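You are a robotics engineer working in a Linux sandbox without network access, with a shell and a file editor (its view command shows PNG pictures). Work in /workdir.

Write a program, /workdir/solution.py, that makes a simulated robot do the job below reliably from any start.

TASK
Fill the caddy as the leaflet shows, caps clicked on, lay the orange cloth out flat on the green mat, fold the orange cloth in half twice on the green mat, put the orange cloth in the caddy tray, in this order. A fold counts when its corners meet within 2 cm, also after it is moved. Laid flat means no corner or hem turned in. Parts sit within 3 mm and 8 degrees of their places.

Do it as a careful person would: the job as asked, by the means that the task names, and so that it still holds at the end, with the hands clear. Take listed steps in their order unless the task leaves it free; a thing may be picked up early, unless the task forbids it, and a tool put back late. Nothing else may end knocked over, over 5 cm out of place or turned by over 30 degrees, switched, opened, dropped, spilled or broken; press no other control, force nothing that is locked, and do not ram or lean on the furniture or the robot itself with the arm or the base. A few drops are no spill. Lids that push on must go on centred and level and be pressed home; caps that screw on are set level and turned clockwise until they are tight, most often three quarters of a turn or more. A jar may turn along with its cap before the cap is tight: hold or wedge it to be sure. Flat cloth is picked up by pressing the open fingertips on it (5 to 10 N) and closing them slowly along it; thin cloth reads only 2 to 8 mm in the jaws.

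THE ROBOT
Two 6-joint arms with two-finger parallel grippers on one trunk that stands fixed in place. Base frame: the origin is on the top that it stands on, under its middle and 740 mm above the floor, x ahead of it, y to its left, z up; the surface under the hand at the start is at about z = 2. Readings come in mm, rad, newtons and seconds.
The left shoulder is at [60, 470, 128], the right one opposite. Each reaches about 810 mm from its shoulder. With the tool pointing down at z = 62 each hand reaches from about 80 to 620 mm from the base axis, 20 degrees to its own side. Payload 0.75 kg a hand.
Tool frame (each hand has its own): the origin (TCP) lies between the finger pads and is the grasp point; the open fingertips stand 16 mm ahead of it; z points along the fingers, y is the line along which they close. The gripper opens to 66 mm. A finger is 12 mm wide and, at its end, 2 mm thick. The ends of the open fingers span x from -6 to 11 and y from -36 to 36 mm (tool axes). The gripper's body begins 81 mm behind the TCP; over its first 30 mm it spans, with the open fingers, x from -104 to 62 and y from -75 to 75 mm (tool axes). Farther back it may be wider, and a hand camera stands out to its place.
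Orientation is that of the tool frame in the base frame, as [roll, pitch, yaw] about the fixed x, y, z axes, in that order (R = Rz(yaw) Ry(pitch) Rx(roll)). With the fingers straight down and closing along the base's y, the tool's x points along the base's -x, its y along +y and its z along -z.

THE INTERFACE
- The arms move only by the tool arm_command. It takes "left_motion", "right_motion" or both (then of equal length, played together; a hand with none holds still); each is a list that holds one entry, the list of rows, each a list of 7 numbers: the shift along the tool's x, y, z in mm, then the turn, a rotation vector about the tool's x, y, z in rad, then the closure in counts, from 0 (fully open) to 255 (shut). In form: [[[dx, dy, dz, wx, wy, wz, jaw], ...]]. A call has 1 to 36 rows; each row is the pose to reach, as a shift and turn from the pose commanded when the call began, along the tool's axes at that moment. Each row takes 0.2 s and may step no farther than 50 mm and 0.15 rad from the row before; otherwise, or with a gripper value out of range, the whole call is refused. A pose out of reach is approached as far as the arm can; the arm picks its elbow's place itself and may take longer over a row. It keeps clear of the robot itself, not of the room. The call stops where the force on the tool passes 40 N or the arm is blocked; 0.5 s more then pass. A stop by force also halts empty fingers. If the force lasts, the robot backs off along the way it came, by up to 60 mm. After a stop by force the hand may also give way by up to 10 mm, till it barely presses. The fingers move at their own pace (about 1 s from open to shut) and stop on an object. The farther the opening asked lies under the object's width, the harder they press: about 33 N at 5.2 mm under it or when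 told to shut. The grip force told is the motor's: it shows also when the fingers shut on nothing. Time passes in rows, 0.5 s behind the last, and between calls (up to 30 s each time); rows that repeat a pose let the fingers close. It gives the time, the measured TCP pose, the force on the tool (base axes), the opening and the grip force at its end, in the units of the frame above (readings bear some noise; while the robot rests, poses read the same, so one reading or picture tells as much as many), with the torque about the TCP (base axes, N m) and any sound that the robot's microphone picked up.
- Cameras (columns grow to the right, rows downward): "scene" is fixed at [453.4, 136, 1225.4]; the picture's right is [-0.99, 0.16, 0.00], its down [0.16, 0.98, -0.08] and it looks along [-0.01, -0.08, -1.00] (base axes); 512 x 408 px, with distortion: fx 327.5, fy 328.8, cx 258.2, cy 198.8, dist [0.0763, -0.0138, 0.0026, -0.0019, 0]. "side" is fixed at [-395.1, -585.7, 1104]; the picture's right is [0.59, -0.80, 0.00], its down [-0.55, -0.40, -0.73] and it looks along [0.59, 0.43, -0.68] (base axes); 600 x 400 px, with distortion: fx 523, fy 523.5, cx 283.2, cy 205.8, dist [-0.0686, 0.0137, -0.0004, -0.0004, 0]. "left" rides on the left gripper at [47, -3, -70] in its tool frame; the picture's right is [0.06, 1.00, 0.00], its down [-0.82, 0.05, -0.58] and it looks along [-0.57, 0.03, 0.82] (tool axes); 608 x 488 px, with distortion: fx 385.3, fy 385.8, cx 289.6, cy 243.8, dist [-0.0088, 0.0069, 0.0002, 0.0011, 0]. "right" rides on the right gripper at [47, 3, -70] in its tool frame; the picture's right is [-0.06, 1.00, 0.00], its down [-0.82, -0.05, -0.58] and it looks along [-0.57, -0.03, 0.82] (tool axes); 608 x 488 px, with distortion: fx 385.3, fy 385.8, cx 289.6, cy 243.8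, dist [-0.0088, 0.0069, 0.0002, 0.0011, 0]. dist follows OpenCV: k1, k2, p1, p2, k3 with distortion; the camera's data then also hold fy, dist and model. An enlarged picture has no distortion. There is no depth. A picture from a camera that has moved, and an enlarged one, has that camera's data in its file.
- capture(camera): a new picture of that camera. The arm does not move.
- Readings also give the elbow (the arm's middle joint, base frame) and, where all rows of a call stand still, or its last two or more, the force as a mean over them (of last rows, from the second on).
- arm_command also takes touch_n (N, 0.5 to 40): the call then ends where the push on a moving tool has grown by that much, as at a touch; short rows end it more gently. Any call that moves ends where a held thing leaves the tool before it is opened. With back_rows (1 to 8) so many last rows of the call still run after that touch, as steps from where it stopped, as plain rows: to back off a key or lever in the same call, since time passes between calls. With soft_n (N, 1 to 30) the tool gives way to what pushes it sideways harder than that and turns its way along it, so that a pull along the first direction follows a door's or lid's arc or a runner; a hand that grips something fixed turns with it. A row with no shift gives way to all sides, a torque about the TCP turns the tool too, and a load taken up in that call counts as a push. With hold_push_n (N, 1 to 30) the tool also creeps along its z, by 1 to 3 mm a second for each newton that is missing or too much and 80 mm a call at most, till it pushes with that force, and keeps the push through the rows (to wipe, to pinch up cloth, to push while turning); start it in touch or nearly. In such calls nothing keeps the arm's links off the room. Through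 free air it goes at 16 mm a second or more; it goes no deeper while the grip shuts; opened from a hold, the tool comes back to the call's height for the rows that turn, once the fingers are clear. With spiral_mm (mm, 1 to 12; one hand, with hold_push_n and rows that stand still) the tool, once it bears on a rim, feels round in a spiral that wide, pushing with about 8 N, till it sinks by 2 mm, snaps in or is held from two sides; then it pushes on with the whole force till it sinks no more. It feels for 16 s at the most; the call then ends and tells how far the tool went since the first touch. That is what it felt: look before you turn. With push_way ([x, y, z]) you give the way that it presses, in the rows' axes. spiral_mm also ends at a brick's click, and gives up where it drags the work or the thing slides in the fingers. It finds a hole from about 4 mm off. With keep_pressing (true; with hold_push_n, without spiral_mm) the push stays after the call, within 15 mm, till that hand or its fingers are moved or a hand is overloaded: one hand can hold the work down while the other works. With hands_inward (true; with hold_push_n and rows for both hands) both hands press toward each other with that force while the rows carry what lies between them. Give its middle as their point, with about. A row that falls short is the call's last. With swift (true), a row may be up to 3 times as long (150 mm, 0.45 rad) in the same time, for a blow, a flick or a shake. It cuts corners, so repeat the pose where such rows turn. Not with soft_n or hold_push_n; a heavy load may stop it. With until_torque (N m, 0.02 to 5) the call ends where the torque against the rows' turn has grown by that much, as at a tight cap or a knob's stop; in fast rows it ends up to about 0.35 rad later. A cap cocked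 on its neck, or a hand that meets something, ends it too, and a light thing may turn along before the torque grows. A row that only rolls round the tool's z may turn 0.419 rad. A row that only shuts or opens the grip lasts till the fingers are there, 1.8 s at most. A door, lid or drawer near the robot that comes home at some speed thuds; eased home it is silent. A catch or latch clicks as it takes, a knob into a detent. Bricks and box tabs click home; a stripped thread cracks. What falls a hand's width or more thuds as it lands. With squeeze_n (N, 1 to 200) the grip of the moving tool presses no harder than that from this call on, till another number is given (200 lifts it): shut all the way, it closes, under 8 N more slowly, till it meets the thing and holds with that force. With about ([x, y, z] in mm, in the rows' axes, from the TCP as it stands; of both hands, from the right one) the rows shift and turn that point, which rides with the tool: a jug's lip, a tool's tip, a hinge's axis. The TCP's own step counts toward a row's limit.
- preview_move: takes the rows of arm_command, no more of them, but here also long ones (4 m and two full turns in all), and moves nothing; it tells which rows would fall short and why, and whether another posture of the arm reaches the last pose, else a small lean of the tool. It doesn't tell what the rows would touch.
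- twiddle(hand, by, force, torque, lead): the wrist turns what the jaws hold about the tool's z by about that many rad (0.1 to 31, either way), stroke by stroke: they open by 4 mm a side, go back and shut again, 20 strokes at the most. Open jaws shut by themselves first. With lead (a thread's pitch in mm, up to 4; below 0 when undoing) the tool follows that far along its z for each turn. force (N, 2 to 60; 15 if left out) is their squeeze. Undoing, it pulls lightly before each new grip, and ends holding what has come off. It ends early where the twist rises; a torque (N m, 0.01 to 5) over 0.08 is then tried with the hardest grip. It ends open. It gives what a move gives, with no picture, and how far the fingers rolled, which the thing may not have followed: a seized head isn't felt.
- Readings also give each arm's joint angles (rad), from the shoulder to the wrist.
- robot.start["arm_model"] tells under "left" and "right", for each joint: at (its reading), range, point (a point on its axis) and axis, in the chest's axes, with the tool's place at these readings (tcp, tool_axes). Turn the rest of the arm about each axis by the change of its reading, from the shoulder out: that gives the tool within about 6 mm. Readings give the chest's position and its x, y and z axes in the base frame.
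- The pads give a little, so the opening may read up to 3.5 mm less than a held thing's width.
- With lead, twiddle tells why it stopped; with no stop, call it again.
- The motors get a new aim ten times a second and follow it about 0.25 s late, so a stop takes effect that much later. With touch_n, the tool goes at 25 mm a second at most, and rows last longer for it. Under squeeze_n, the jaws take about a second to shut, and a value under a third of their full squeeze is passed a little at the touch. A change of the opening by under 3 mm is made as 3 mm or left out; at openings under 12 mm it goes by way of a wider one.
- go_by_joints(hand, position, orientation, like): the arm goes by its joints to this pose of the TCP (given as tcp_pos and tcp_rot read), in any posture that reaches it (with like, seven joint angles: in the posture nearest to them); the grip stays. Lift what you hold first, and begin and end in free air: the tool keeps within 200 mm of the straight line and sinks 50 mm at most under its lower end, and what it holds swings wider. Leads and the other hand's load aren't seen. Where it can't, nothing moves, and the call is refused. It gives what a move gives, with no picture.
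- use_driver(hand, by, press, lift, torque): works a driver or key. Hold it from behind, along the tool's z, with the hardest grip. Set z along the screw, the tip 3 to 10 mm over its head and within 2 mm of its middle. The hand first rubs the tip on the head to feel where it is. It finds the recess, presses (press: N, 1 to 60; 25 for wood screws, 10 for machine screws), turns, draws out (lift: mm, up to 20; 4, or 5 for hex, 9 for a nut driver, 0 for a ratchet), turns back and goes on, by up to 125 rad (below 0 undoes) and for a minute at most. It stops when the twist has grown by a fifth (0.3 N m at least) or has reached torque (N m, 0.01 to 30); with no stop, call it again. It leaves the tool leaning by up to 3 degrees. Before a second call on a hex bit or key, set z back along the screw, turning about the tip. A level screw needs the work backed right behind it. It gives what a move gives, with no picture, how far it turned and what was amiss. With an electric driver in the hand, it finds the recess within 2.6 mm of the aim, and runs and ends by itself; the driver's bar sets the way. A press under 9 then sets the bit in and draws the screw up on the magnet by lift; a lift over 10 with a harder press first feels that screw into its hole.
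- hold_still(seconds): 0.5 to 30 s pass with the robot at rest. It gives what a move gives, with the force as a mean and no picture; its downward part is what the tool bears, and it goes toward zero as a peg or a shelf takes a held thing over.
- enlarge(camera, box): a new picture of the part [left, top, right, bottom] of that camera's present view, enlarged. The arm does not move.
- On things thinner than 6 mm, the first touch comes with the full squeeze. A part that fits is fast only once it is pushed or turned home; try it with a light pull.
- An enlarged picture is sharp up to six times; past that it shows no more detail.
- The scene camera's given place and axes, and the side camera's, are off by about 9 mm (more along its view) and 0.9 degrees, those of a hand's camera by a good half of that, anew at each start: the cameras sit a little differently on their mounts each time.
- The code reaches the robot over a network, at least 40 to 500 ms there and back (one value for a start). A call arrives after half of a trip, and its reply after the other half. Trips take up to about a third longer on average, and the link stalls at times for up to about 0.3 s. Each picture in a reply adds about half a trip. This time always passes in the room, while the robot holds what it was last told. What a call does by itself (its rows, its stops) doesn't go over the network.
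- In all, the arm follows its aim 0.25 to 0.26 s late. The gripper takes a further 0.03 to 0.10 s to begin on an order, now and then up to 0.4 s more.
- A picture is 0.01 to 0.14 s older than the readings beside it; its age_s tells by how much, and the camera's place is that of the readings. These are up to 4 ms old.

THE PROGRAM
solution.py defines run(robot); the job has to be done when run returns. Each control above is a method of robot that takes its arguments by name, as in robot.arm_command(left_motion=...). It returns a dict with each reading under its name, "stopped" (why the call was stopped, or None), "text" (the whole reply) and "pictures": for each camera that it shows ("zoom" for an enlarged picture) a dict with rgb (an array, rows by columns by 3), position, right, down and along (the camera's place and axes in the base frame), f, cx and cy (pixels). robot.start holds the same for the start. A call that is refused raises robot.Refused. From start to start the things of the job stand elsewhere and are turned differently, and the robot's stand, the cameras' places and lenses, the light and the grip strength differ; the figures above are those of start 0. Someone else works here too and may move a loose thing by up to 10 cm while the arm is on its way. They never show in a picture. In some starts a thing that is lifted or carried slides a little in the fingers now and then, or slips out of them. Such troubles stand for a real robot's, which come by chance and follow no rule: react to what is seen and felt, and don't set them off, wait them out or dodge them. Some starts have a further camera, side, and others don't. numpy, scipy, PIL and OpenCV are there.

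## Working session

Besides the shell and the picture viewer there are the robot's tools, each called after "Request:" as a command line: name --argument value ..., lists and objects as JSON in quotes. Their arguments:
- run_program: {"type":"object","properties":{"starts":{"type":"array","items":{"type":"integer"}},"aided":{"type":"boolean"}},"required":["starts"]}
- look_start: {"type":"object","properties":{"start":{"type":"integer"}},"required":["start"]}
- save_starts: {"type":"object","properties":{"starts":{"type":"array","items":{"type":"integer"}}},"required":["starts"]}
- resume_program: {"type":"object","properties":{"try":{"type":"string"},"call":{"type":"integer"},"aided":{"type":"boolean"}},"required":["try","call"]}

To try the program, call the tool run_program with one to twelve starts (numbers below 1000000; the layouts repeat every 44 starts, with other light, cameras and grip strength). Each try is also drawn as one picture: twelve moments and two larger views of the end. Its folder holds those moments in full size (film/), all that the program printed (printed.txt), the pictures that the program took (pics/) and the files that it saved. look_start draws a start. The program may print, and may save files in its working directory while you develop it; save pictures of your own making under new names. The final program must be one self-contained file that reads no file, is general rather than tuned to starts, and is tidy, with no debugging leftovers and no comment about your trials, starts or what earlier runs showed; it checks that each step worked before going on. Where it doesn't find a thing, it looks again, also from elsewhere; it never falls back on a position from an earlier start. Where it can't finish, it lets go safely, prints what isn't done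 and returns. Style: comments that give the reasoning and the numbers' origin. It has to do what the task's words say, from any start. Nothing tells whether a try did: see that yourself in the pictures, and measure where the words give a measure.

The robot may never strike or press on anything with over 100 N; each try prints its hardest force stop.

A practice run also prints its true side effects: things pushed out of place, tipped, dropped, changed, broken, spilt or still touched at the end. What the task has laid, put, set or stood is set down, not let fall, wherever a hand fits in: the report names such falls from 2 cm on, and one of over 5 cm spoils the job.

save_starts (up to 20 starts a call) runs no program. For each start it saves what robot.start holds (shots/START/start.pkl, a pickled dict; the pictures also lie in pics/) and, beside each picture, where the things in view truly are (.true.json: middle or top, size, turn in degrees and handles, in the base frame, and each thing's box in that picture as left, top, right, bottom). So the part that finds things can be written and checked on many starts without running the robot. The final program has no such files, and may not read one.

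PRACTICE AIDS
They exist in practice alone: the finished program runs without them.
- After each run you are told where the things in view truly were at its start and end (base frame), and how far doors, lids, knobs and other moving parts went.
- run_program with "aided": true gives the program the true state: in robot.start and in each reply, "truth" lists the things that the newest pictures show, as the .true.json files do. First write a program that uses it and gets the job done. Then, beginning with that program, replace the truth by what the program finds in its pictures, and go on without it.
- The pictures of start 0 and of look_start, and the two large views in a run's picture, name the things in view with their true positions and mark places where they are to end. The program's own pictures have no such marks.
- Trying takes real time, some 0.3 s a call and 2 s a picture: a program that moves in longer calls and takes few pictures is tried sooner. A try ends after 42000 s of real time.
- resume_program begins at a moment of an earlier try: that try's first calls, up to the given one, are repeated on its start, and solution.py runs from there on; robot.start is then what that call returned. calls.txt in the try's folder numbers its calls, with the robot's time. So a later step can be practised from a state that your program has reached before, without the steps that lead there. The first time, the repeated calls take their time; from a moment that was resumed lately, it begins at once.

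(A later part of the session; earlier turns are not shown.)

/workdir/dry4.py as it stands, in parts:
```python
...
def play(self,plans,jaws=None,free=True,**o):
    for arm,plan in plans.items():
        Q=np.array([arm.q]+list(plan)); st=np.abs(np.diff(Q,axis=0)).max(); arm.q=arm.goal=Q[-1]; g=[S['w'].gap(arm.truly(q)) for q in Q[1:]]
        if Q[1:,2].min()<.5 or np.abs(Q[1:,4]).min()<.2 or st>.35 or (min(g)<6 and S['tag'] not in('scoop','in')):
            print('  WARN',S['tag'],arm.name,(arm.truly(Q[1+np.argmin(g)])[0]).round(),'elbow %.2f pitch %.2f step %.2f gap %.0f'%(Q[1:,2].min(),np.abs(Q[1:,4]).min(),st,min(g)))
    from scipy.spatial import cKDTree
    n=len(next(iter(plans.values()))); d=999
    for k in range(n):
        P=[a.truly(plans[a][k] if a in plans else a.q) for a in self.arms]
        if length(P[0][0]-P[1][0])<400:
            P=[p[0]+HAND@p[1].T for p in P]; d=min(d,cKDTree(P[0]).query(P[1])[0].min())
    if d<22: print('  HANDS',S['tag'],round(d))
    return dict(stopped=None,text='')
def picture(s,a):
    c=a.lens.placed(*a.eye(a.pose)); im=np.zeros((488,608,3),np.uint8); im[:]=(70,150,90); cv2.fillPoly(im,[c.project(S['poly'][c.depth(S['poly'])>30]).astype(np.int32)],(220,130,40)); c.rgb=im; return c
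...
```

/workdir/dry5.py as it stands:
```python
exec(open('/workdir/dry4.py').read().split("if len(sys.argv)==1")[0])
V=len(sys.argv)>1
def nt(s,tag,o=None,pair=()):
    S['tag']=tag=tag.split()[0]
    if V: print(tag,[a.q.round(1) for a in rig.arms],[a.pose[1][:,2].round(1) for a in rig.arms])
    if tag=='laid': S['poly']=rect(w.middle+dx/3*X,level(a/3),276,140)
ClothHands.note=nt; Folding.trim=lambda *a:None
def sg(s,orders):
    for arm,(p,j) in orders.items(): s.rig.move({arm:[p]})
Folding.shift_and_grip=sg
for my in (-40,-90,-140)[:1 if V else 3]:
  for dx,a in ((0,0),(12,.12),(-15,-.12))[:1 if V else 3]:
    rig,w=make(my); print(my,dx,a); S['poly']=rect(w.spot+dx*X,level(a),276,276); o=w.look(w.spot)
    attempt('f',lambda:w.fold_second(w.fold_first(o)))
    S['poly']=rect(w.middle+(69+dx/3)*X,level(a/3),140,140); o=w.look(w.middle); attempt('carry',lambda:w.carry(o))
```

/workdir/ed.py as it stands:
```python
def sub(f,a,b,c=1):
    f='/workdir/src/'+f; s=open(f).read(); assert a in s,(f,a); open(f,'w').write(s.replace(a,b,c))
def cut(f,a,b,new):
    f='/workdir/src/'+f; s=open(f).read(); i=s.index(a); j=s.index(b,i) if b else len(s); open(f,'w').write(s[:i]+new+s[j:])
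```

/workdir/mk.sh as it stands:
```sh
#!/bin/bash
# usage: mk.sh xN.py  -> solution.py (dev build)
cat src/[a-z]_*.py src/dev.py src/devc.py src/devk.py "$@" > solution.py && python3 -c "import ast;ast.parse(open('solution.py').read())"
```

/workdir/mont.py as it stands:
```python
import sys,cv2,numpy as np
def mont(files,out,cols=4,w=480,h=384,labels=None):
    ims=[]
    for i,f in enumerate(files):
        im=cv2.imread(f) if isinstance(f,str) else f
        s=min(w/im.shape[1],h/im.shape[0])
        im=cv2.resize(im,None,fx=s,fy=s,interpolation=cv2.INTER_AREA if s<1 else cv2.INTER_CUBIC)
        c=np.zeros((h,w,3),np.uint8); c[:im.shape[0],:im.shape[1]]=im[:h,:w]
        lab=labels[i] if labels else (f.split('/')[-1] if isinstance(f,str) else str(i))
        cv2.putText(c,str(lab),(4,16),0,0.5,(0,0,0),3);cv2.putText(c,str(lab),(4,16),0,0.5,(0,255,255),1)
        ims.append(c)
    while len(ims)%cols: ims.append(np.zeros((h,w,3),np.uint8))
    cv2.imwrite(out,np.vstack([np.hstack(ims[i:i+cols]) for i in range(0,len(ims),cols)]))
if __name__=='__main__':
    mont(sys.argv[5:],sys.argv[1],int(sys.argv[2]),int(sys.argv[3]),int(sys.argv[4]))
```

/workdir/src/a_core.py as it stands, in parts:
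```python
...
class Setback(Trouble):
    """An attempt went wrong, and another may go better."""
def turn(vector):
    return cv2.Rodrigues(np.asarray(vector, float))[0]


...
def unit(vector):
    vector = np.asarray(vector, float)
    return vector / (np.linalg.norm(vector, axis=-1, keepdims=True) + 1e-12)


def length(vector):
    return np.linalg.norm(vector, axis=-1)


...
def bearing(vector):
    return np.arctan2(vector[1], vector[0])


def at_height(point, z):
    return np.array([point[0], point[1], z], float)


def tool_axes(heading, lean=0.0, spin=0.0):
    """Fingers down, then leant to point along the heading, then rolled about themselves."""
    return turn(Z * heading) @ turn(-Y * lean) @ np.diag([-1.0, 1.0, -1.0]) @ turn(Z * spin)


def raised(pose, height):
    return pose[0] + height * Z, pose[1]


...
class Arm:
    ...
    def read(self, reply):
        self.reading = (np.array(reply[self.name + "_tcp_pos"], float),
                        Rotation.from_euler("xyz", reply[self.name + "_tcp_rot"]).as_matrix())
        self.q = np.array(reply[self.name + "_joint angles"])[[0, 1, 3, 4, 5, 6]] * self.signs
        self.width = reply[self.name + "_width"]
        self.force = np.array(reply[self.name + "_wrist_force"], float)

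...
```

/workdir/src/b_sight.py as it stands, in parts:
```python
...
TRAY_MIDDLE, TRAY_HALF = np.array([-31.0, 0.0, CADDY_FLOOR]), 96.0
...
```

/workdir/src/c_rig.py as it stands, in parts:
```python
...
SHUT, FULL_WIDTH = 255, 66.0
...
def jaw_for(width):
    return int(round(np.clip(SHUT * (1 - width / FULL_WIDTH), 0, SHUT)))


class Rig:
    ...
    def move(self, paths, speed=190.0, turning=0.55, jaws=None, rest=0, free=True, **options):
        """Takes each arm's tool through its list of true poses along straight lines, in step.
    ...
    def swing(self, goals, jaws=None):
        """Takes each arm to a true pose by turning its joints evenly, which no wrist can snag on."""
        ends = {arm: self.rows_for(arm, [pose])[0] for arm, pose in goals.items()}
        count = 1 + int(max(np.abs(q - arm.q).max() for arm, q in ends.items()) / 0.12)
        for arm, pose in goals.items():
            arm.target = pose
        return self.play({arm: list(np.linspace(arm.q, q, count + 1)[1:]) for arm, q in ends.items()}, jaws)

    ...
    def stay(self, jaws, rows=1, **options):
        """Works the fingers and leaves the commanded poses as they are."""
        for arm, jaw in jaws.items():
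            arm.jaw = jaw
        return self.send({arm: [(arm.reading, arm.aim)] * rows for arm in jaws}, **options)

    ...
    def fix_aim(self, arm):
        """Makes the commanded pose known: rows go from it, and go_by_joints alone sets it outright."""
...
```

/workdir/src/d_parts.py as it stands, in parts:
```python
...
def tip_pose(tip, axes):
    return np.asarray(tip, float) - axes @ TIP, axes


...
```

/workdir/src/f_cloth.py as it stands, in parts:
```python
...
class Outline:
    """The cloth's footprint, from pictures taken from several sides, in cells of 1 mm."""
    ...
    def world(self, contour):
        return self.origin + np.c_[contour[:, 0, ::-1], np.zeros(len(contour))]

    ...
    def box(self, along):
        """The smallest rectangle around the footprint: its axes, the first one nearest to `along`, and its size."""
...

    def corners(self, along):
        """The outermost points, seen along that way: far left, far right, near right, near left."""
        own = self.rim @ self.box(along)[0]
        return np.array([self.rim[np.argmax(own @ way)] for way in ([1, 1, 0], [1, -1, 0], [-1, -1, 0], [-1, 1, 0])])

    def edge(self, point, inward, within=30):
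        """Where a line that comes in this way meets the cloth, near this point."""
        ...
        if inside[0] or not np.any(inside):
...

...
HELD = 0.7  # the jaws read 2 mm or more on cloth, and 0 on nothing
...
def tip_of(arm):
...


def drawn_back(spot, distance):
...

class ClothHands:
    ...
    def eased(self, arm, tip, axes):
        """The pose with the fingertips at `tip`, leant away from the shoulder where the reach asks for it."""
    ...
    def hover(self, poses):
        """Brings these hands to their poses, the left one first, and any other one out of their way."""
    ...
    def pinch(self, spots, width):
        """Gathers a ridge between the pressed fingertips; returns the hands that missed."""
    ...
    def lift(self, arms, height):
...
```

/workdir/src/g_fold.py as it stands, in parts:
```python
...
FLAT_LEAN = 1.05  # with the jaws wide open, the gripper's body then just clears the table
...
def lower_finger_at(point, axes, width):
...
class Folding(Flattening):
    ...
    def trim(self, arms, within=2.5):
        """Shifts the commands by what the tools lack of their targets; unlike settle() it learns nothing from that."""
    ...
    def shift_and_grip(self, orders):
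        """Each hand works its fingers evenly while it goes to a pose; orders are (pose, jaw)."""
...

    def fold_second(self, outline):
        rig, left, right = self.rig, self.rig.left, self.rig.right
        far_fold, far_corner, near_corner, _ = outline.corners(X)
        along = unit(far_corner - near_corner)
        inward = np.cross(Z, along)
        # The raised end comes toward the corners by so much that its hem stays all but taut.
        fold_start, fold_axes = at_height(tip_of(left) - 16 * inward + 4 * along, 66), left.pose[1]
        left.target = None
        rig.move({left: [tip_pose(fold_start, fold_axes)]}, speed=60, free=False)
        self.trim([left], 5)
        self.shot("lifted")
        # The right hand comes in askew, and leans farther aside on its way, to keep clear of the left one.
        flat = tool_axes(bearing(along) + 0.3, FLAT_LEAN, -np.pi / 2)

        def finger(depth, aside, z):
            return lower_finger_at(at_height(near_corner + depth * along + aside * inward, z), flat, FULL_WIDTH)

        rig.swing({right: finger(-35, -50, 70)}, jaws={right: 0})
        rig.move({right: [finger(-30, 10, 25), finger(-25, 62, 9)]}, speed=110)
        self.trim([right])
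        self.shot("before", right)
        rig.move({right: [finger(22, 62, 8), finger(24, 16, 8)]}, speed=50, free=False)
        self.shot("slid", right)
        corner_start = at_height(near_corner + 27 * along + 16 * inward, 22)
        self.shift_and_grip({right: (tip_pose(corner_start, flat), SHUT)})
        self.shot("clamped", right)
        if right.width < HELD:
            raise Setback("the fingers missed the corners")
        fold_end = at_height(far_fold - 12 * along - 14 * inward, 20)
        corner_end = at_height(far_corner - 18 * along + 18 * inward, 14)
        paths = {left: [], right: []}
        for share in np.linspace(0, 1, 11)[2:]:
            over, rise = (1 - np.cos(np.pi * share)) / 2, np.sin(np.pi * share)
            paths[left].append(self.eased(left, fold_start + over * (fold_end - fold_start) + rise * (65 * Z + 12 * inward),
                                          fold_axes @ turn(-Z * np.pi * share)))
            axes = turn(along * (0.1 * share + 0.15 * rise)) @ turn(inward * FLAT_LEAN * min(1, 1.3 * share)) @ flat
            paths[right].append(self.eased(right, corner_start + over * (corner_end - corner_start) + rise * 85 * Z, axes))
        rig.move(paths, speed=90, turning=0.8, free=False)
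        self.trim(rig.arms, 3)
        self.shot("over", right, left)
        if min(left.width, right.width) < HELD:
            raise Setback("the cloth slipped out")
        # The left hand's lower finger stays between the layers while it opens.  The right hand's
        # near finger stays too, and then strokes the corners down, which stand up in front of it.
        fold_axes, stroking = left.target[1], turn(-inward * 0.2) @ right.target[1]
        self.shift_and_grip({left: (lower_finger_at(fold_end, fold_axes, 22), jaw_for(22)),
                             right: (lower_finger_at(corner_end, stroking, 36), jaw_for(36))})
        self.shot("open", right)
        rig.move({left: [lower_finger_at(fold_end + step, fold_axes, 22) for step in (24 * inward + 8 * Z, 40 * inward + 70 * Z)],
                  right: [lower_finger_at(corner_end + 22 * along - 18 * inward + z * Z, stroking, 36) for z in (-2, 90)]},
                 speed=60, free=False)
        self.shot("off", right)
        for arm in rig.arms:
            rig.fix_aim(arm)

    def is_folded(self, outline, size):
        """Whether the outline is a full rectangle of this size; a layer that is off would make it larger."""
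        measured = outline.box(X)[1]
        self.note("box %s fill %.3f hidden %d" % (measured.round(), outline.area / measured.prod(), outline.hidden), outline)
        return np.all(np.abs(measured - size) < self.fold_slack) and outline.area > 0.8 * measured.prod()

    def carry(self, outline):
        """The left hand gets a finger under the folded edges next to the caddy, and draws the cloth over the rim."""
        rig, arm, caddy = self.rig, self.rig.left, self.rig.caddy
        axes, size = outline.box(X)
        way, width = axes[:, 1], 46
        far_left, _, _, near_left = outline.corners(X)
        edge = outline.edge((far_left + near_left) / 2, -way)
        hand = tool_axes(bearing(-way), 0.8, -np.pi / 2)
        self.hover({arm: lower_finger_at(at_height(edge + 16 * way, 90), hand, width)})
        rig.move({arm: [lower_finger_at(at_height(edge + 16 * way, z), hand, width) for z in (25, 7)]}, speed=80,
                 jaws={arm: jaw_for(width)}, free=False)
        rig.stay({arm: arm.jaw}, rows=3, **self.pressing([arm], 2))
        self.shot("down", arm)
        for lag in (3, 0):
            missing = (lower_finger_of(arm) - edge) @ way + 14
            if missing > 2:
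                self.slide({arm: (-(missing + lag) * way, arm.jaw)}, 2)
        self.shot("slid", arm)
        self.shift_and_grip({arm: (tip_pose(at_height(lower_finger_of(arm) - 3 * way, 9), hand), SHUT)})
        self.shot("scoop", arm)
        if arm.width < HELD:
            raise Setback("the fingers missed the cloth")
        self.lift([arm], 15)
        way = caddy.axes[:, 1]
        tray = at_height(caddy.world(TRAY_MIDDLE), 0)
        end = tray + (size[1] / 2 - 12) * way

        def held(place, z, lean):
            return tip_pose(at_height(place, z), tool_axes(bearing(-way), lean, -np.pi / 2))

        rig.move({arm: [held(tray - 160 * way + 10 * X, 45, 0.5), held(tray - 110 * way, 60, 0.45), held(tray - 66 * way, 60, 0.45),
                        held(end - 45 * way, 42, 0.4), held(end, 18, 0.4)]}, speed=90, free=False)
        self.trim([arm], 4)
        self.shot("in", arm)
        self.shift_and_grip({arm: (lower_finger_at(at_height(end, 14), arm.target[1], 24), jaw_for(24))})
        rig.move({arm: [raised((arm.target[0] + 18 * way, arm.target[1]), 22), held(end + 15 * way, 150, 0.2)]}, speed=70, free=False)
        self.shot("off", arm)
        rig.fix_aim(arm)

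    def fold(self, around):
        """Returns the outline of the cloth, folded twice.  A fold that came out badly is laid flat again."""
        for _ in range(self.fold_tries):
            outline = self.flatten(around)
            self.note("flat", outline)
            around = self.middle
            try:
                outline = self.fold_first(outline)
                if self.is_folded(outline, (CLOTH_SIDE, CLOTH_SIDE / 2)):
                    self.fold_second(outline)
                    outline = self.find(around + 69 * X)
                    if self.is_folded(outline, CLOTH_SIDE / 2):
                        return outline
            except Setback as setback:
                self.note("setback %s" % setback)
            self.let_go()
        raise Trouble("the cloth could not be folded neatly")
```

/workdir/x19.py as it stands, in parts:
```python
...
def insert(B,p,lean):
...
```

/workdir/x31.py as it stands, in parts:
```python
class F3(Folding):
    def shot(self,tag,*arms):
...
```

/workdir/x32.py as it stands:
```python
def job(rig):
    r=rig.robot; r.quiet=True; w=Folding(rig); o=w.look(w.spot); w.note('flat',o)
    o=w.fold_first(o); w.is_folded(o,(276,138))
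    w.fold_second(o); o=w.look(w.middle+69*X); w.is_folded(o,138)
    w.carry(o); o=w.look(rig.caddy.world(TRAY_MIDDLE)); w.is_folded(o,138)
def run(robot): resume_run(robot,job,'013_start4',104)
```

```bash
cd /workdir; grep -n "^def \|^class \|    def " x5lib.py | head -40; grep -n "def tool_axes" -A12 src/a_core.py; grep -n "^TIP\|^LOWEST\|^HIGHEST\|^FRICTION\|^GIVE\|^SOFT" src/a_core.py
```

```text
2:def square_of(o,w):
5:def P(tip,axes): return (np.array(tip,float)-axes@TIP,axes)
6:def grab(rig,spots,width,force,tag):
13:def shut(rig,arms,force,tag):
17:def midfold(rig,w,spots,lead,end,tilt,tag,drop=137):
27:def scoop(rig,w,arm,edge,out,yaw,depth,gap,dip,force,tag,lean=0):
33:def fold2_lay(rig,w,spots,y=40):
35:    def st(place,tl,tr): return {arm:P(place+t-mid,turn(np.cross(Z,lead)*(tl if arm is L else tr))@ax) for arm,(t,ax) in spots.items()}
36:    def path(S): return {arm:[s[arm] for s in S] for arm in spots}
43:def carry(rig,w,o):
52:def spread(tag):
54:def near_rim(o,p): return o.rim[np.argmin(length(o.rim-p))]
55:def lay2(rig,w,spots,y0=0,shots=True,gap=2,extra=.3):
58:    def pair(place,k,tilt):
61:    def path(S): return {arm:[s[arm] for s in S] for arm in rig.arms}
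70:def fold1(rig,w,o,xend=300,y=-30):
75:def tip_of(arm): return arm.pose[0]+arm.pose[1]@TIP
76:def pinch_c(rig,w,o,width=34,lean=.55,inset=12):
89:def press_pinch(rig,spots,width,force=7,tag=''):
95:def eased(arm,tip,axes):
101:def hang_lay(rig,spots,end,lead,way,gap=0,tag=''):
104:    def pair(place,k,tilt):
107:    def path(S): return {arm:[s[arm] for s in S] for arm in rig.arms}
115:def corners_along(o,u):
117:def edge_along(o,p,u,back=30):
119:def fold1y(rig,w,o,u,centre):
125:def fold2w(rig,w,o,u,lean=.75,shots=True):
142:def wipe(rig,arm,t,ax,shift,force=3,width=34,tag=''):
151:def rel(tag,u):
153:def fold2w(rig,w,o,u,lean=.75,shots=True,peel=15):
59:def tool_axes(heading, lean=0.0, spin=0.0):
60-    """Fingers down, then leant to point along the heading, then rolled about themselves."""
61-    return turn(Z * heading) @ turn(-Y * lean) @ np.diag([-1.0, 1.0, -1.0]) @ turn(Z * spin)
62-
63-
64-def raised(pose, height):
65-    return pose[0] + height * Z, pose[1]
66-
67-
68-def between(first, last, share):
69-    return (first[0] + share * (last[0] - first[0]),
70-            first[1] @ turn(share * turn_of(first[1].T @ last[1])))
71-
135:LOWEST = np.array([-3.0, -1.78, 0.20, -3.0, 0.05, -3.0])
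136:HIGHEST = np.array([3.0, 1.21, 3.05, 3.0, 2.15, 3.0])
140:GIVE = np.array([0, -0.018, -0.027, -0.3, 0, 0])
141:FRICTION = np.array([0.005, 0.010, 0.0105, 0.0035, 0.006, 0.007])
143:SOFTNESS = np.array([1, 1, 1.5, 4, 4, 4])
```

```bash
cd /workdir; sed -n '27,32p;43,51p;76,88p' x5lib.py | cut -c1-250; ls runs/040_start4/*.pkl
```

```text
def scoop(rig,w,arm,edge,out,yaw,depth,gap,dip,force,tag,lean=0):
    ax=turn(np.cross(Z,out)*dip)@tool_axes(yaw,lean); wd=depth+gap; t=edge+out*(gap-depth)/2
    rig.swing({arm:P(t+110*Z,ax)}); rig.move({arm:[P(t+35*Z,ax)]},jaws={arm:jaw_for(wd)}); rig.settle([arm],1.5,2)
    rig.move({arm:[P(t+4*Z,ax)]},speed=100,free=False); rig.stay({arm:arm.jaw},rows=3,hold_push_n=force)
    w.slide({arm:(-(wd/2+4)*out,SHUT)},hold_push_n=force); tcloth(tag+' %s'%arm.width)
    return edge-depth*out,ax
def carry(rig,w,o):
    L,R=rig.arms; FL,FR,NR,NL=square_of(o,w); u=unit(FL-NL); out=np.cross(Z,u); e=(FL+NL)/2; e=o.rim[np.argmin(length(o.rim-e))]
    rig.swing({R:rig.home(R)})
    t,ax=scoop(rig,w,L,e+Z,out,bearing(u),26,10,.08,6,'spine'); film('side',t,130)
    c=rig.caddy; tray=c.world(TRAY_MIDDLE); rim=tray-96*Y; end=tray+55*Y; ax=tool_axes(c.place[2]); T=lambda k:turn(-X*k)@ax
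    rig.move({L:[P(t+[0,15,25],T(.3)),P(at_height(rim-45*Y,70),T(.5)),P(at_height(rim+30*Y,70),T(.5))]},speed=90,free=False); tcloth('rim'); film('side',rim,160)
    rig.move({L:[P(at_height(end-50*Y,45),T(.4)),P(at_height(end,12),T(.3))]},speed=90,free=False); tcloth('in')
    rig.stay({L:jaw_for(20)},rows=3); rig.move({L:[P(at_height(end+5*Y,60),T(.3)),P(at_height(end,150),T(0))]},speed=90,free=False)
    rig.swing({L:rig.view_of(L,tray,0,0,0,350)}); rig.picture(L); tcloth('tray')
def pinch_c(rig,w,o,width=34,lean=.55,inset=12):
    L,R=rig.arms; FL,FR,NR,NL=square_of(o,w); C=(NL+NR)/2; u=unit((FL+FR)/2-C); C=near_rim(o,C); ax=tool_axes(bearing(u),lean)
    rig.swing({R:rig.home(R),L:P(C+inset*u-110*ax[:,2],ax)})
    for k in range(4):
        if k:
            o2=Outline([rig.picture(L)],C,120); line=C+np.arange(-30,40.)[:,None]*u; C=line[np.argmax(o2.depth(line)>0)]
        t=C+inset*u+Z
        rig.move({L:[P(t+28*Z,ax)]},jaws={L:jaw_for(width+3*k)}); rig.settle([L],1.5,2); rig.move({L:[P(t+3*Z,ax)]},speed=60,free=False)
        way=(L.aim[1].T@-Z).tolist()
        rig.stay({L:L.jaw},rows=3,hold_push_n=7,push_way=way); p0=tip_of(L); rig.stay({L:SHUT},rows=5,gradually=True,hold_push_n=7,push_way=way); tcloth('C %s at %s moved %s'%(L.width,p0-t,tip_of(L)-p0))
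        if L.width>.7: return tip_of(L),ax,u
        rig.move({L:[P(t+40*Z,ax),P(t-110*ax[:,2],ax)]},jaws={L:0},free=False)
    raise Setback('C')
runs/040_start4/log.pkl
runs/040_start4/o110.pkl
runs/040_start4/o133.pkl
runs/040_start4/o161.pkl
runs/040_start4/s110.pkl
runs/040_start4/s133.pkl
runs/040_start4/s161.pkl
```

```bash
cd /workdir; python3 - <<'E'
import sys; sys.path.insert(0,'/workdir')
from ed import *
sub('f_cloth.py','''        own = self.rim @ self.box(along)[0]
        return np.array([self.rim[np.argmax(own @ way)] for way in ([1, 1, 0], [1, -1, 0], [-1, -1, 0], [-1, 1, 0])])
''','''        axes = self.box(along)[0]
        return np.array([self.farthest(axes @ way) for way in ([1, 1, 0], [1, -1, 0], [-1, -1, 0], [-1, 1, 0])])

    def farthest(self, way):
        return self.rim[np.argmax(self.rim @ way)]
''')
cut('g_fold.py','    def fold_second(self','    def is_folded(self','''    def fold_second(self, outline):
        rig, left, right = self.rig, self.rig.left, self.rig.right
        _, far_corner, near_corner, _ = outline.corners(X)
        along = unit(far_corner - near_corner)
        inward = np.cross(Z, along)
        # The raised end comes forward by so much that it doesn't draw the rest along, and toward the
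        # corners by so much that its hem stays all but taut.
        fold_start, fold_axes = at_height(tip_of(left) - 18 * inward + 22 * along, 70), left.pose[1]
        left.target = None
        rig.move({left: [tip_pose(fold_start, fold_axes)]}, speed=60, free=False)
        self.trim([left], 5)
        outline = Outline([rig.picture(right)], self.middle)
        far_fold, far_corner, near_corner = (outline.farthest(way) for way in (along + inward, along - inward, -along - inward))
        self.shot("lifted %s" % np.round([far_fold[:2], far_corner[:2], near_corner[:2]]).tolist())
        # The right hand comes in askew, and leans farther aside on its way, to keep clear of the left one.
        flat = tool_axes(bearing(along) + 0.25, FLAT_LEAN, -np.pi / 2)

        def finger(depth, aside, z):
            return lower_finger_at(at_height(near_corner + depth * along + aside * inward, z), flat, FULL_WIDTH)

        rig.swing({right: finger(-35, -50, 70)}, jaws={right: 0})
        rig.move({right: [finger(-25, 10, 25), finger(-8, 58, 8)]}, speed=110)
        self.trim([right])
        self.shot("before", right)
        for pose in (finger(20, 58, 5.5), finger(20, 27, 5.5)):
            rig.move({right: [pose]}, speed=50, free=False)
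            self.trim([right])
            self.shot("slid", right)
        corner_start = at_height(near_corner + 23 * along + 24 * inward, 16)
        self.shift_and_grip({right: (tip_pose(corner_start, flat), SHUT)})
        self.shot("clamped", right)
        if right.width < HELD:
            raise Setback("the fingers missed the corners")
        held = tip_of(right) - near_corner
        fold_end = at_height(far_fold - 16 * along - 14 * inward, 20)
        corner_end = at_height(far_corner - (held @ along + 4) * along + (held @ inward) * inward, 15)
        paths = {left: [], right: []}
        for share in np.linspace(0, 1, 11)[1:]:
            rise, turned = np.sin(np.pi * share), np.clip(1.2 * share - 0.1, 0, 1)
            paths[left].append(self.eased(left, fold_start + share * (fold_end - fold_start) + rise * (62 * Z + 12 * inward),
                                          fold_axes @ turn(-Z * np.pi * turned)))
            axes = turn(along * (0.12 * share + 0.15 * rise)) @ turn(inward * FLAT_LEAN * min(1, 1.3 * share)) @ flat
            paths[right].append(self.eased(right, corner_start + share * (corner_end - corner_start) + rise * 82 * Z, axes))
        rig.move(paths, speed=90, turning=0.8, free=False)
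        self.trim(rig.arms, 3)
        self.shot("over %s" % np.round([fold_end[:2], corner_end[:2]]).tolist(), right, left)
        if min(left.width, right.width) < HELD:
            raise Setback("the cloth slipped out")
        # The left hand's lower finger stays between the layers while it opens.  The right hand's
        # near finger stays too, and then strokes the corners down, which stand up in front of it.
        fold_axes, stroking = left.target[1], turn(-inward * 0.2) @ right.target[1]
        self.shift_and_grip({left: (lower_finger_at(fold_end, fold_axes, 22), jaw_for(22)),
                             right: (lower_finger_at(corner_end, stroking, 36), jaw_for(36))})
        self.shot("open", right)
        rig.move({left: [lower_finger_at(fold_end + step, fold_axes, 22) for step in (24 * inward + 8 * Z, 40 * inward + 70 * Z)],
                  right: [lower_finger_at(corner_end + 22 * along - 14 * inward + z * Z, stroking, 36) for z in (0, 90)]},
                 speed=60, free=False)
        self.shot("off", right)
        for arm in rig.arms:
            rig.fix_aim(arm)

''')
cut('g_fold.py','    def carry(self','    def fold(self','''    def carry(self, outline):
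        """The left hand pinches the second fold, which holds all layers together, and tows the cloth into the tray."""
        rig, arm, caddy = self.rig, self.rig.left, self.rig.caddy
        _, _, near_right, near_left = outline.corners(X)
        tail = outline.box(X)[0][:, 0]
        grip, axes = outline.edge((near_left + near_right) / 2, tail) + 12 * tail, tool_axes(bearing(tail), 0.55)
        self.hover({arm: drawn_back((grip, axes), 100)})
        for width in (34, 40, 46):
            grip = Outline([rig.picture(arm)], grip, 120).edge(grip - 12 * tail, tail, 20) + 12 * tail
            if not self.pinch({arm: (grip + 6 * Z, axes)}, width):
                break
            self.lift([arm], 35)
            rig.move({arm: [drawn_back((grip, axes), 100)]}, jaws={arm: 0})
        else:
            raise Setback("the pinch missed the cloth")
        self.shot("pinched", arm)
        self.lift([arm], 12)
        way, tray = caddy.axes[:, 1], caddy.world(TRAY_MIDDLE)
        route = [at_height(grip, 15)] + [at_height(tray + ahead * way, z) for ahead, z in
                                         ((-165, 24), (-115, 52), (-70, 52), (20, 34), (62, 14))]
        path = []
        for start, end in zip(route, route[1:]):
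            count = 1 + int(length(end - start) / 25)
            for k in range(count):
                # The hand turns as the cloth does, which follows it like a trailer 110 mm long.
                tail = unit(at_height(110 * tail - (end - start) / count, 0))
                path.append(tip_pose(start + (k + 1) / count * (end - start), tool_axes(bearing(tail), 0.55)))
        rig.move({arm: path}, speed=100, free=False)
        self.trim([arm], 4)
        self.shot("in", arm)
        rig.stay({arm: jaw_for(30)}, rows=3)
        rig.move({arm: [raised(path[-1], 40), raised(path[-1], 130)]}, speed=80, free=False)
        self.shot("off", arm)
        rig.fix_aim(arm)

''')
E
./mk.sh x32.py; python3 dry5.py 2>&1 | head -50
```

```text
-40 0 0
  HANDS before 19
  HANDS clamped 15
  HANDS over 13
  HANDS over 9
  HANDS open 22
  HANDS off 21
  WARN pinched left [306. 348.  29.] elbow 0.90 pitch 0.28 step 0.25 gap -11
-40 12 0.12
  HANDS clamped 17
  HANDS over 13
  HANDS over 9
  HANDS open 21
  HANDS off 21
  WARN carry left [302. -94. 103.] elbow 0.41 pitch 1.58 step 0.12 gap 240
  WARN carry left [354. -92.  54.] elbow 0.33 pitch 1.51 step 0.08 gap 192
  WARN carry left [354. -92.  28.] elbow 0.38 pitch 1.41 step 0.05 gap 182
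  WARN pinched left [306. 348.  29.] elbow 0.84 pitch 0.27 step 0.27 gap -11
-40 -15 -0.12
  HANDS before 16
  HANDS clamped 12
  HANDS over 13
  HANDS over 8
  HANDS open 22
  HANDS off 21
  WARN pinched left [306. 348.  29.] elbow 0.97 pitch 0.28 step 0.24 gap -11
-90 0 0
  HANDS before 19
  HANDS clamped 15
  HANDS over 13
  HANDS over 9
  HANDS open 22
  HANDS off 21
  WARN pinched left [305. 298.  29.] elbow 0.90 pitch 0.33 step 0.31 gap -11
-90 12 0.12
  HANDS clamped 17
  HANDS over 13
  HANDS over 9
  HANDS open 21
  HANDS off 21
  WARN carry left [302. -94. 103.] elbow 0.41 pitch 1.58 step 0.12 gap 200
  WARN carry left [354. -92.  54.] elbow 0.33 pitch 1.51 step 0.08 gap 170
  WARN carry left [354. -92.  28.] elbow 0.38 pitch 1.41 step 0.05 gap 159
  WARN pinched left [305. 298.  29.] elbow 0.88 pitch 0.33 step 0.31 gap -11
-90 -15 -0.12
  HANDS before 16
  HANDS clamped 12
  HANDS over 13
  HANDS over 8
  HANDS open 22
```

```bash
cd /workdir; python3 - <<'E'
import sys; sys.path.insert(0,'/workdir')
from ed import *
sub('g_fold.py','0.12 * share + 0.15 * rise','0.22 * share + 0.15 * rise')
sub('g_fold.py','''        grip, axes = outline.edge((near_left + near_right) / 2, tail) + 12 * tail, tool_axes(bearing(tail), 0.55)
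''','''        # The fingers lean into the fold and close along it; the hand stands a little askew for the reach's sake.
        grip, axes = outline.edge((near_left + near_right) / 2, tail) + 13 * tail, tool_axes(bearing(tail) - 0.3, 0.55)
''')
sub('g_fold.py','edge(grip - 12 * tail, tail, 20) + 12 * tail','edge(grip - 13 * tail, tail, 20) + 13 * tail')
sub('g_fold.py','tool_axes(bearing(tail), 0.55)))','tool_axes(bearing(tail) - 0.3, 0.4)))')
s=open('dry4.py').read().replace("not in('scoop','in')","not in('pinched','in')").replace("d<22","d<15"); open('dry4.py','w').write(s)
E
./mk.sh x32.py; python3 dry5.py 2>&1 | head -50
```

```text
-40 0 0
-40 12 0.12
-40 -15 -0.12
-90 0 0
-90 12 0.12
-90 -15 -0.12
-140 0 0
  TROUBLE carry carry the left hand cannot reach [ 351. -128.   54.] [36, 15, 2358, 1890, 1871, 683, 666] 
-140 12 0.12
  TROUBLE f f a hand has no room there [36, 14, 2241, 1955] 
  TROUBLE carry carry the left hand cannot reach [ 356. -130.   54.] [36, 15, 2358, 1890, 1871, 683, 666] 
-140 -15 -0.12
  WARN carry left [ 347. -125.   54.] elbow 0.50 pitch 1.22 step 0.19 gap 137
```

Request:
resume_program --try "013_start4" --call 104 --aided true

```text
start 4: the program ran to its end; ended at 340 s after 86 calls; force stops 0; side effects: none; picture: runs/041_start4/film.png
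truly, at the start (base frame, mm): screen spray middle [591.0, 235.0, 45.0], turned 178.0 degrees; putty pot middle [669.0, 275.0, 22.0], turned -3.0 degrees; red dust brush middle [560.0, 317.0, 39.0], turned -81.0 degrees; yellow swab tube middle [461.0, 411.0, 35.0], turned 150.0 degrees; teal spray cap middle [656.0, -19.0, 13.0], turned -50.0 degrees; purple pot cap middle [680.0, 442.0, 5.0], turned -62.0 degrees; black tube cap middle [689.0, 157.0, 7.0], turned 75.0 degrees; orange cloth middle [283.0, -396.0, 15.0], its own corners [[262.0, -416.0, 1.0], [351.0, -465.0, 1.0], [293.0, -464.0, 33.0], [276.0, -298.0, 1.0]], 21% lying open; green mat top [374.0, -40.0, 2.0], turned -90.0 degrees; caddy tray top [306.0, 280.0, 4.0], turned -90.0 degrees; yellow mended phone middle [467.0, 755.0, 77.0], turned -90.0 degrees; green mended phone middle [467.0, 675.0, 77.0], turned -90.0 degrees; test charger middle [345.0, 795.0, 19.0], turned -90.0 degrees; blue mended phone middle [467.0, 835.0, 77.0], turned -90.0 degrees; black mended phone middle [467.0, 595.0, 77.0], turned -90.0 degrees; charging lead plug middle [324.0, 602.0, 4.0], turned 0.0 degrees
truly, at the end (base frame, mm): screen spray middle [591.0, 235.0, 45.0], turned 178.0 degrees; putty pot middle [669.0, 275.0, 22.0], turned -3.0 degrees; red dust brush middle [560.0, 317.0, 39.0], turned -81.0 degrees; yellow swab tube middle [461.0, 411.0, 35.0], turned 150.0 degrees; teal spray cap middle [656.0, -19.0, 13.0], turned -50.0 degrees; purple pot cap middle [680.0, 442.0, 5.0], turned -62.0 degrees; black tube cap middle [689.0, 157.0, 7.0], turned 75.0 degrees; orange cloth middle [315.0, 287.0, 7.0], its own corners [[257.0, 225.0, 7.0], [275.0, 207.0, 14.0], [261.0, 211.0, 6.0], [261.0,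 211.0, 5.0]], 26% lying open; green mat top [374.0, -40.0, 2.0], turned -90.0 degrees; caddy tray top [306.0, 280.0, 4.0], turned -90.0 degrees; white charging lead middle [225.0, 494.0, 2.0]; white charging lead middle [303.0, 494.0, 2.0]; care caddy middle [337.0, 280.0, 12.0], turned -90.0 degrees; charging lead plug middle [204.0, 602.0, 4.0], turned 0.0 degrees; white charging lead middle [381.0, 494.0, 2.0]; charging lead plug middle [246.0, 602.0, 4.0], turned 0.0 degrees
```

```bash
cd /workdir; grep -v sight runs/041_start4/out.txt | cut -c1-260 | tail -n +5 | head -30; cd runs/041_start4/pics; python3 /workdir/mont.py /workdir/v/a.png 4 456 366 $(ls *.png | tail -n +9 | head -16)
```

```text
K #133 t=249 w=282 |box [284. 143.] fill 0.966 hidden 22 | [1.7, 65.7] |[[220, -160, 3], [217, -159, 7], [493, -159, 4], [496, -157, 3]] 0.5 19.0
K #135 t=252 w=299 |lifted [[500.0, -20.0], [495.0, -155.0], [219.0, -154.0]] [244,-55,,67] [,256,-200,,296] | [1.7, 65.7] |[[219, -157, 3], [217, -155, 8], [493, -159, 4], [496, -157, 3]] 0.46 76.0
K #141 t=263 w=362 |before [245,-55,,71] [227,-94,,37] | [1.7, 65.7] |[[219, -156, 4], [217, -154, 9], [493, -159, 4], [496, -157, 3]] 0.46 80.0
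K #145 t=267 w=392 |slid [246,-56,,72] [255,-93,,35] | [1.7, 65.7] |[[219, -156, 4], [217, -154, 9], [493, -159, 4], [496, -157, 3]] 0.46 81.0
K #150 t=273 w=428 |slid [247,-56,,72] [,254,-124,,,35] | [1.7, 65.7] |[[222, -158, 14], [221, -156, 18], [493, -159, 4], [496, -157, 3]] 0.46 82.0
K #152 t=275 w=446 |clamped [247,-55,,74] [,248,-129,,,25] | [1.7, 2.1] |[[230, -159, 31], [228, -156, 38], [493, -159, 4], [496, -157, 3]] 0.45 82.0
K #160 t=288 w=562 |over [[484.0, -34.0], [463.0, -130.0]] [482,-37,,22] [,461,-129,,,14] | [1.7, 2.1] |[[460, -157, 31], [465, -152, 35], [492, -158, 5], [493, -158, 3]] 0.26 36.0
K #162 t=291 w=586 |open [493,-34,,25] [,482,-135,,,16] | [21.7, 35.9] |[[487, -154, 10], [498, -145, 13], [492, -159, 4], [493, -158, 3]] 0.27 18.0
K #164 t=295 w=605 |off [493,,,4,,89] [,502,-146,,108] | [21.7, 35.9] |[[487, -154, 10], [498, -145, 13], [492, -159, 4], [493, -158, 3]] 0.27 16.0
K #169 t=301 w=623 |box [146. 138.] fill 0.934 hidden 0 | [65.9, 65.9] |[[487, -154, 10], [498, -145, 13], [492, -159, 4], [493, -158, 3]] 0.27 16.0
K #177 t=315 w=693 |pinch | [1.7, 65.9] |[[482, -157, 8], [498, -145, 12], [491, -159, 4], [493, -158, 3]] 0.25 36.0
K #178 t=315 w=700 |pinched [375,-87,,,9] [,292,-397,,267] | [1.7, 65.9] |[[482, -157, 8], [498, -145, 12], [491, -159, 4], [493, -158, 3]] 0.24 35.0
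K #183 t=328 w=821 |in [315,341,,14] [,291,-397,,267] | [1.7, 65.9] |[[263, 224, 7], [282, 206, 14], [268, 210, 6], [268, 210, 5]] 0.25 41.0
K #186 t=333 w=848 |off [317,339,149] [,291,-397,,267] | [29.6, 65.9] |[[264, 224, 7], [282, 206, 14], [268, 210, 6], [268, 210, 5]] 0.26 26.0
K #190 t=339 w=866 |box [144. 140.] fill 0.962 hidden 0 | [65.7, 65.9] |[[264, 224, 7], [282, 206, 14], [268, 210, 6], [268, 210, 5]] 0.26 26.0
```

View /workdir/v/a.png

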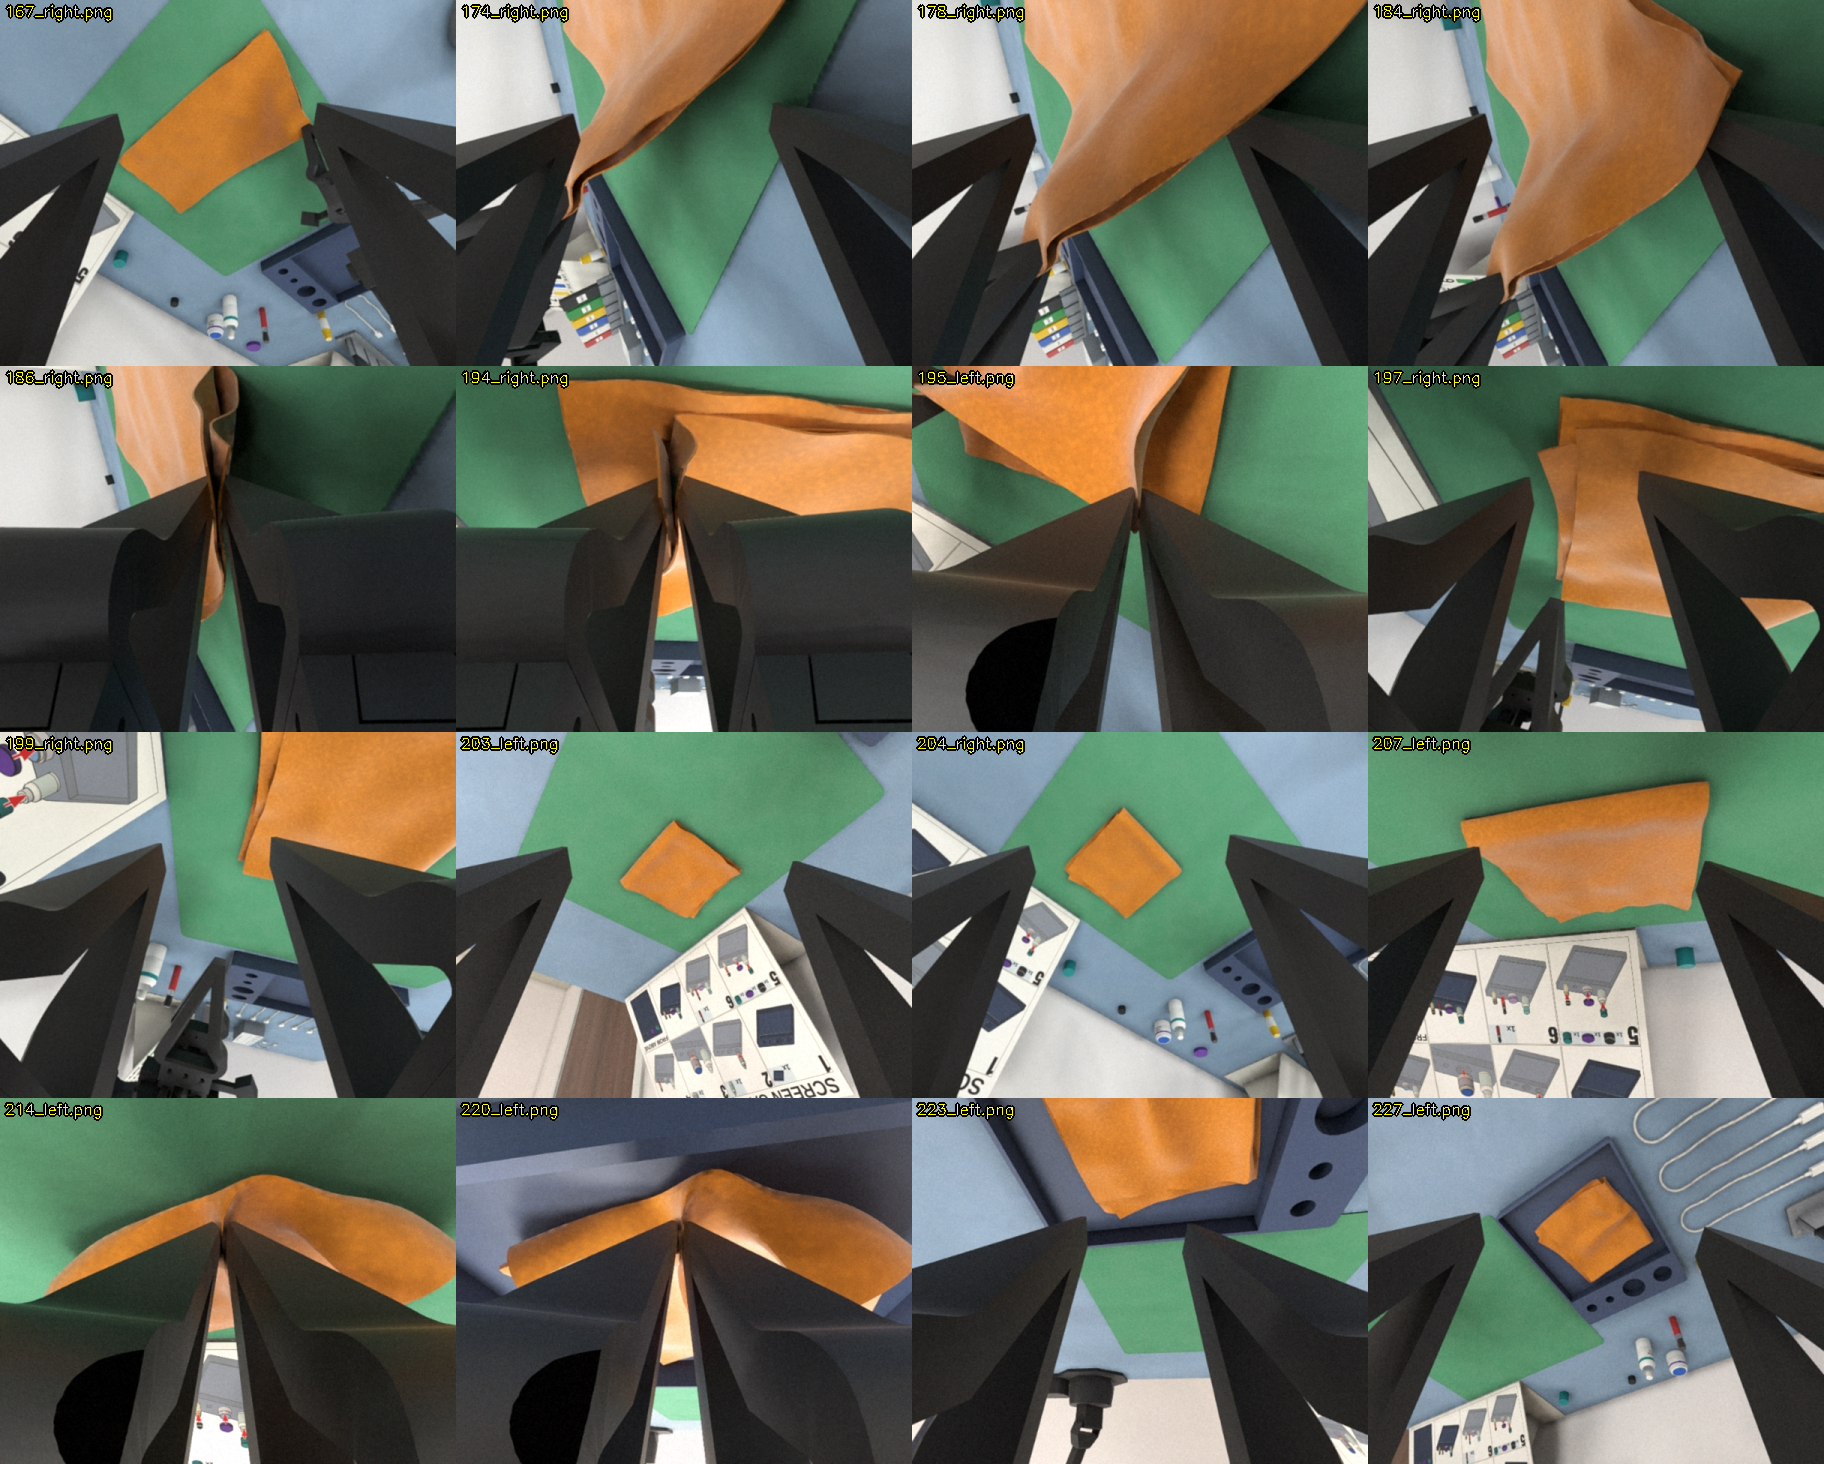

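```bash
cd /workdir
python3 - <<'E'
import sys; sys.path.insert(0,'/workdir')
from ed import *
sub('g_fold.py','bearing(along) + 0.25, FLAT_LEAN, -np.pi / 2','bearing(along) + 0.25, FLAT_LEAN, np.pi / 2')
sub('g_fold.py','0.22 * share + 0.15 * rise','0.0 * share + 0.1 * rise')
E
./mk.sh x32.py; python3 dry5.py 2>&1 | head -20;  python3 dry5.py v 2>&1 | head -20 | cut -c1-200
```

```text
-40 0 0
  TROUBLE f clamped the right hand cannot reach [ 457. -141.   30.] [36, 14, 2324, 683, 666] 
  HANDS clamped 3
-40 12 0.12
  TROUBLE f clamped the right hand cannot reach [ 461. -137.   30.] [36, 14, 2324, 683, 666] 
  HANDS clamped 4
-40 -15 -0.12
  TROUBLE f clamped the right hand cannot reach [ 449. -145.   30.] [36, 14, 2324, 683, 666] 
  HANDS clamped 3
-90 0 0
  TROUBLE f clamped the right hand cannot reach [ 457. -141.   30.] [36, 14, 2324, 683, 666] 
  HANDS clamped 3
-90 12 0.12
  TROUBLE f clamped the right hand cannot reach [ 461. -137.   30.] [36, 14, 2324, 683, 666] 
  HANDS clamped 4
-90 -15 -0.12
  TROUBLE f clamped the right hand cannot reach [ 449. -145.   30.] [36, 14, 2324, 683, 666] 
  HANDS clamped 3
-140 0 0
  TROUBLE f clamped the right hand cannot reach [ 456. -180.   30.] [36, 14, 2324, 683, 666] 
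-40 0 0
pinch [array([-1.3,  0.8,  1. ,  0. ,  1.3,  1.9]), array([ 0.8,  0.9,  0.8, -0.1,  1.4, -2.3])] [array([-0.,  0., -1.]), array([ 0.1,  0. , -1. ])]
hang [array([-1.3,  0.8,  0.8, -0.2,  0.5,  2. ]), array([ 0.6,  0.5,  1. , -0.3,  1.8, -2.6])] [array([ 0.1, -0.9, -0.5]), array([ 0. , -0.4, -0.9])]
laid [array([-1.2,  0.4,  1.8, -0.6,  0.4,  2.4]), array([ 0.8,  0.9,  0.7, -0. ,  1.4, -2.3])] [array([ 0. , -0.6, -0.8]), array([ 0.1,  0.1, -1. ])]
lifted [array([-1.2,  0.4,  1.6, -0.4,  0.6,  2.3]), array([ 1. , -0. ,  1.4,  0. ,  1.8,  0. ])] [array([ 0. , -0.6, -0.8]), array([ 0.,  0., -1.])]
before [array([-1.2,  0.4,  1.6, -0.4,  0.6,  2.3]), array([ 1.6,  0.3,  2.2, -1.4,  1.1, -2.3])] [array([ 0. , -0.6, -0.8]), array([ 0.8,  0.2, -0.5])]
slid [array([-1.2,  0.4,  1.6, -0.4,  0.6,  2.3]), array([ 1.6,  0.3,  2.2, -1.5,  1. , -2.3])] [array([ 0. , -0.6, -0.8]), array([ 0.8,  0.2, -0.5])]
slid [array([-1.2,  0.4,  1.6, -0.4,  0.6,  2.3]), array([ 1.6,  0.3,  2.3, -1.5,  1. , -2.2])] [array([ 0. , -0.6, -0.8]), array([ 0.8,  0.2, -0.5])]
clamped [array([-1.2,  0.4,  1.6, -0.4,  0.6,  2.3]), array([ 1.6,  0.3,  2.4, -1.5,  1. , -2.1])] [array([ 0. , -0.6, -0.8]), array([ 0.8,  0.2, -0.5])]
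  TROUBLE f clamped the right hand cannot reach [ 457. -141.   30.] [36, 14, 2324, 683, 666] 
  HANDS clamped 3
pinch [array([-1.2,  0.9,  0.9,  0.5,  1. , -1.1]), array([ 0.3, -0.3,  1.8,  0. ,  1.7,  0. ])] [array([ 0.5, -0.2, -0.9]), array([ 0.,  0., -1.])]
pinched [array([-1.2,  0.9,  0.9,  0.5,  1. , -1.1]), array([ 0.3, -0.3,  1.8,  0. ,  1.7,  0. ])] [array([ 0.5, -0.2, -0.9]), array([ 0.,  0., -1.])]
in [array([-0.2, -0. ,  2.4, -0.5,  0.9,  2. ]), array([ 0.3, -0.3,  1.8,  0. ,  1.7,  0. ])] [array([-0.1, -0.4, -0.9]), array([ 0.,  0., -1.])]
off [array([-0.2, -0.3,  2.1, -0.4,  1.3,  1.7]), array([ 0.3, -0.3,  1.8,  0. ,  1.7,  0. ])] [array([-0.1, -0.4, -0.9]), array([ 0.,  0., -1.])]
```

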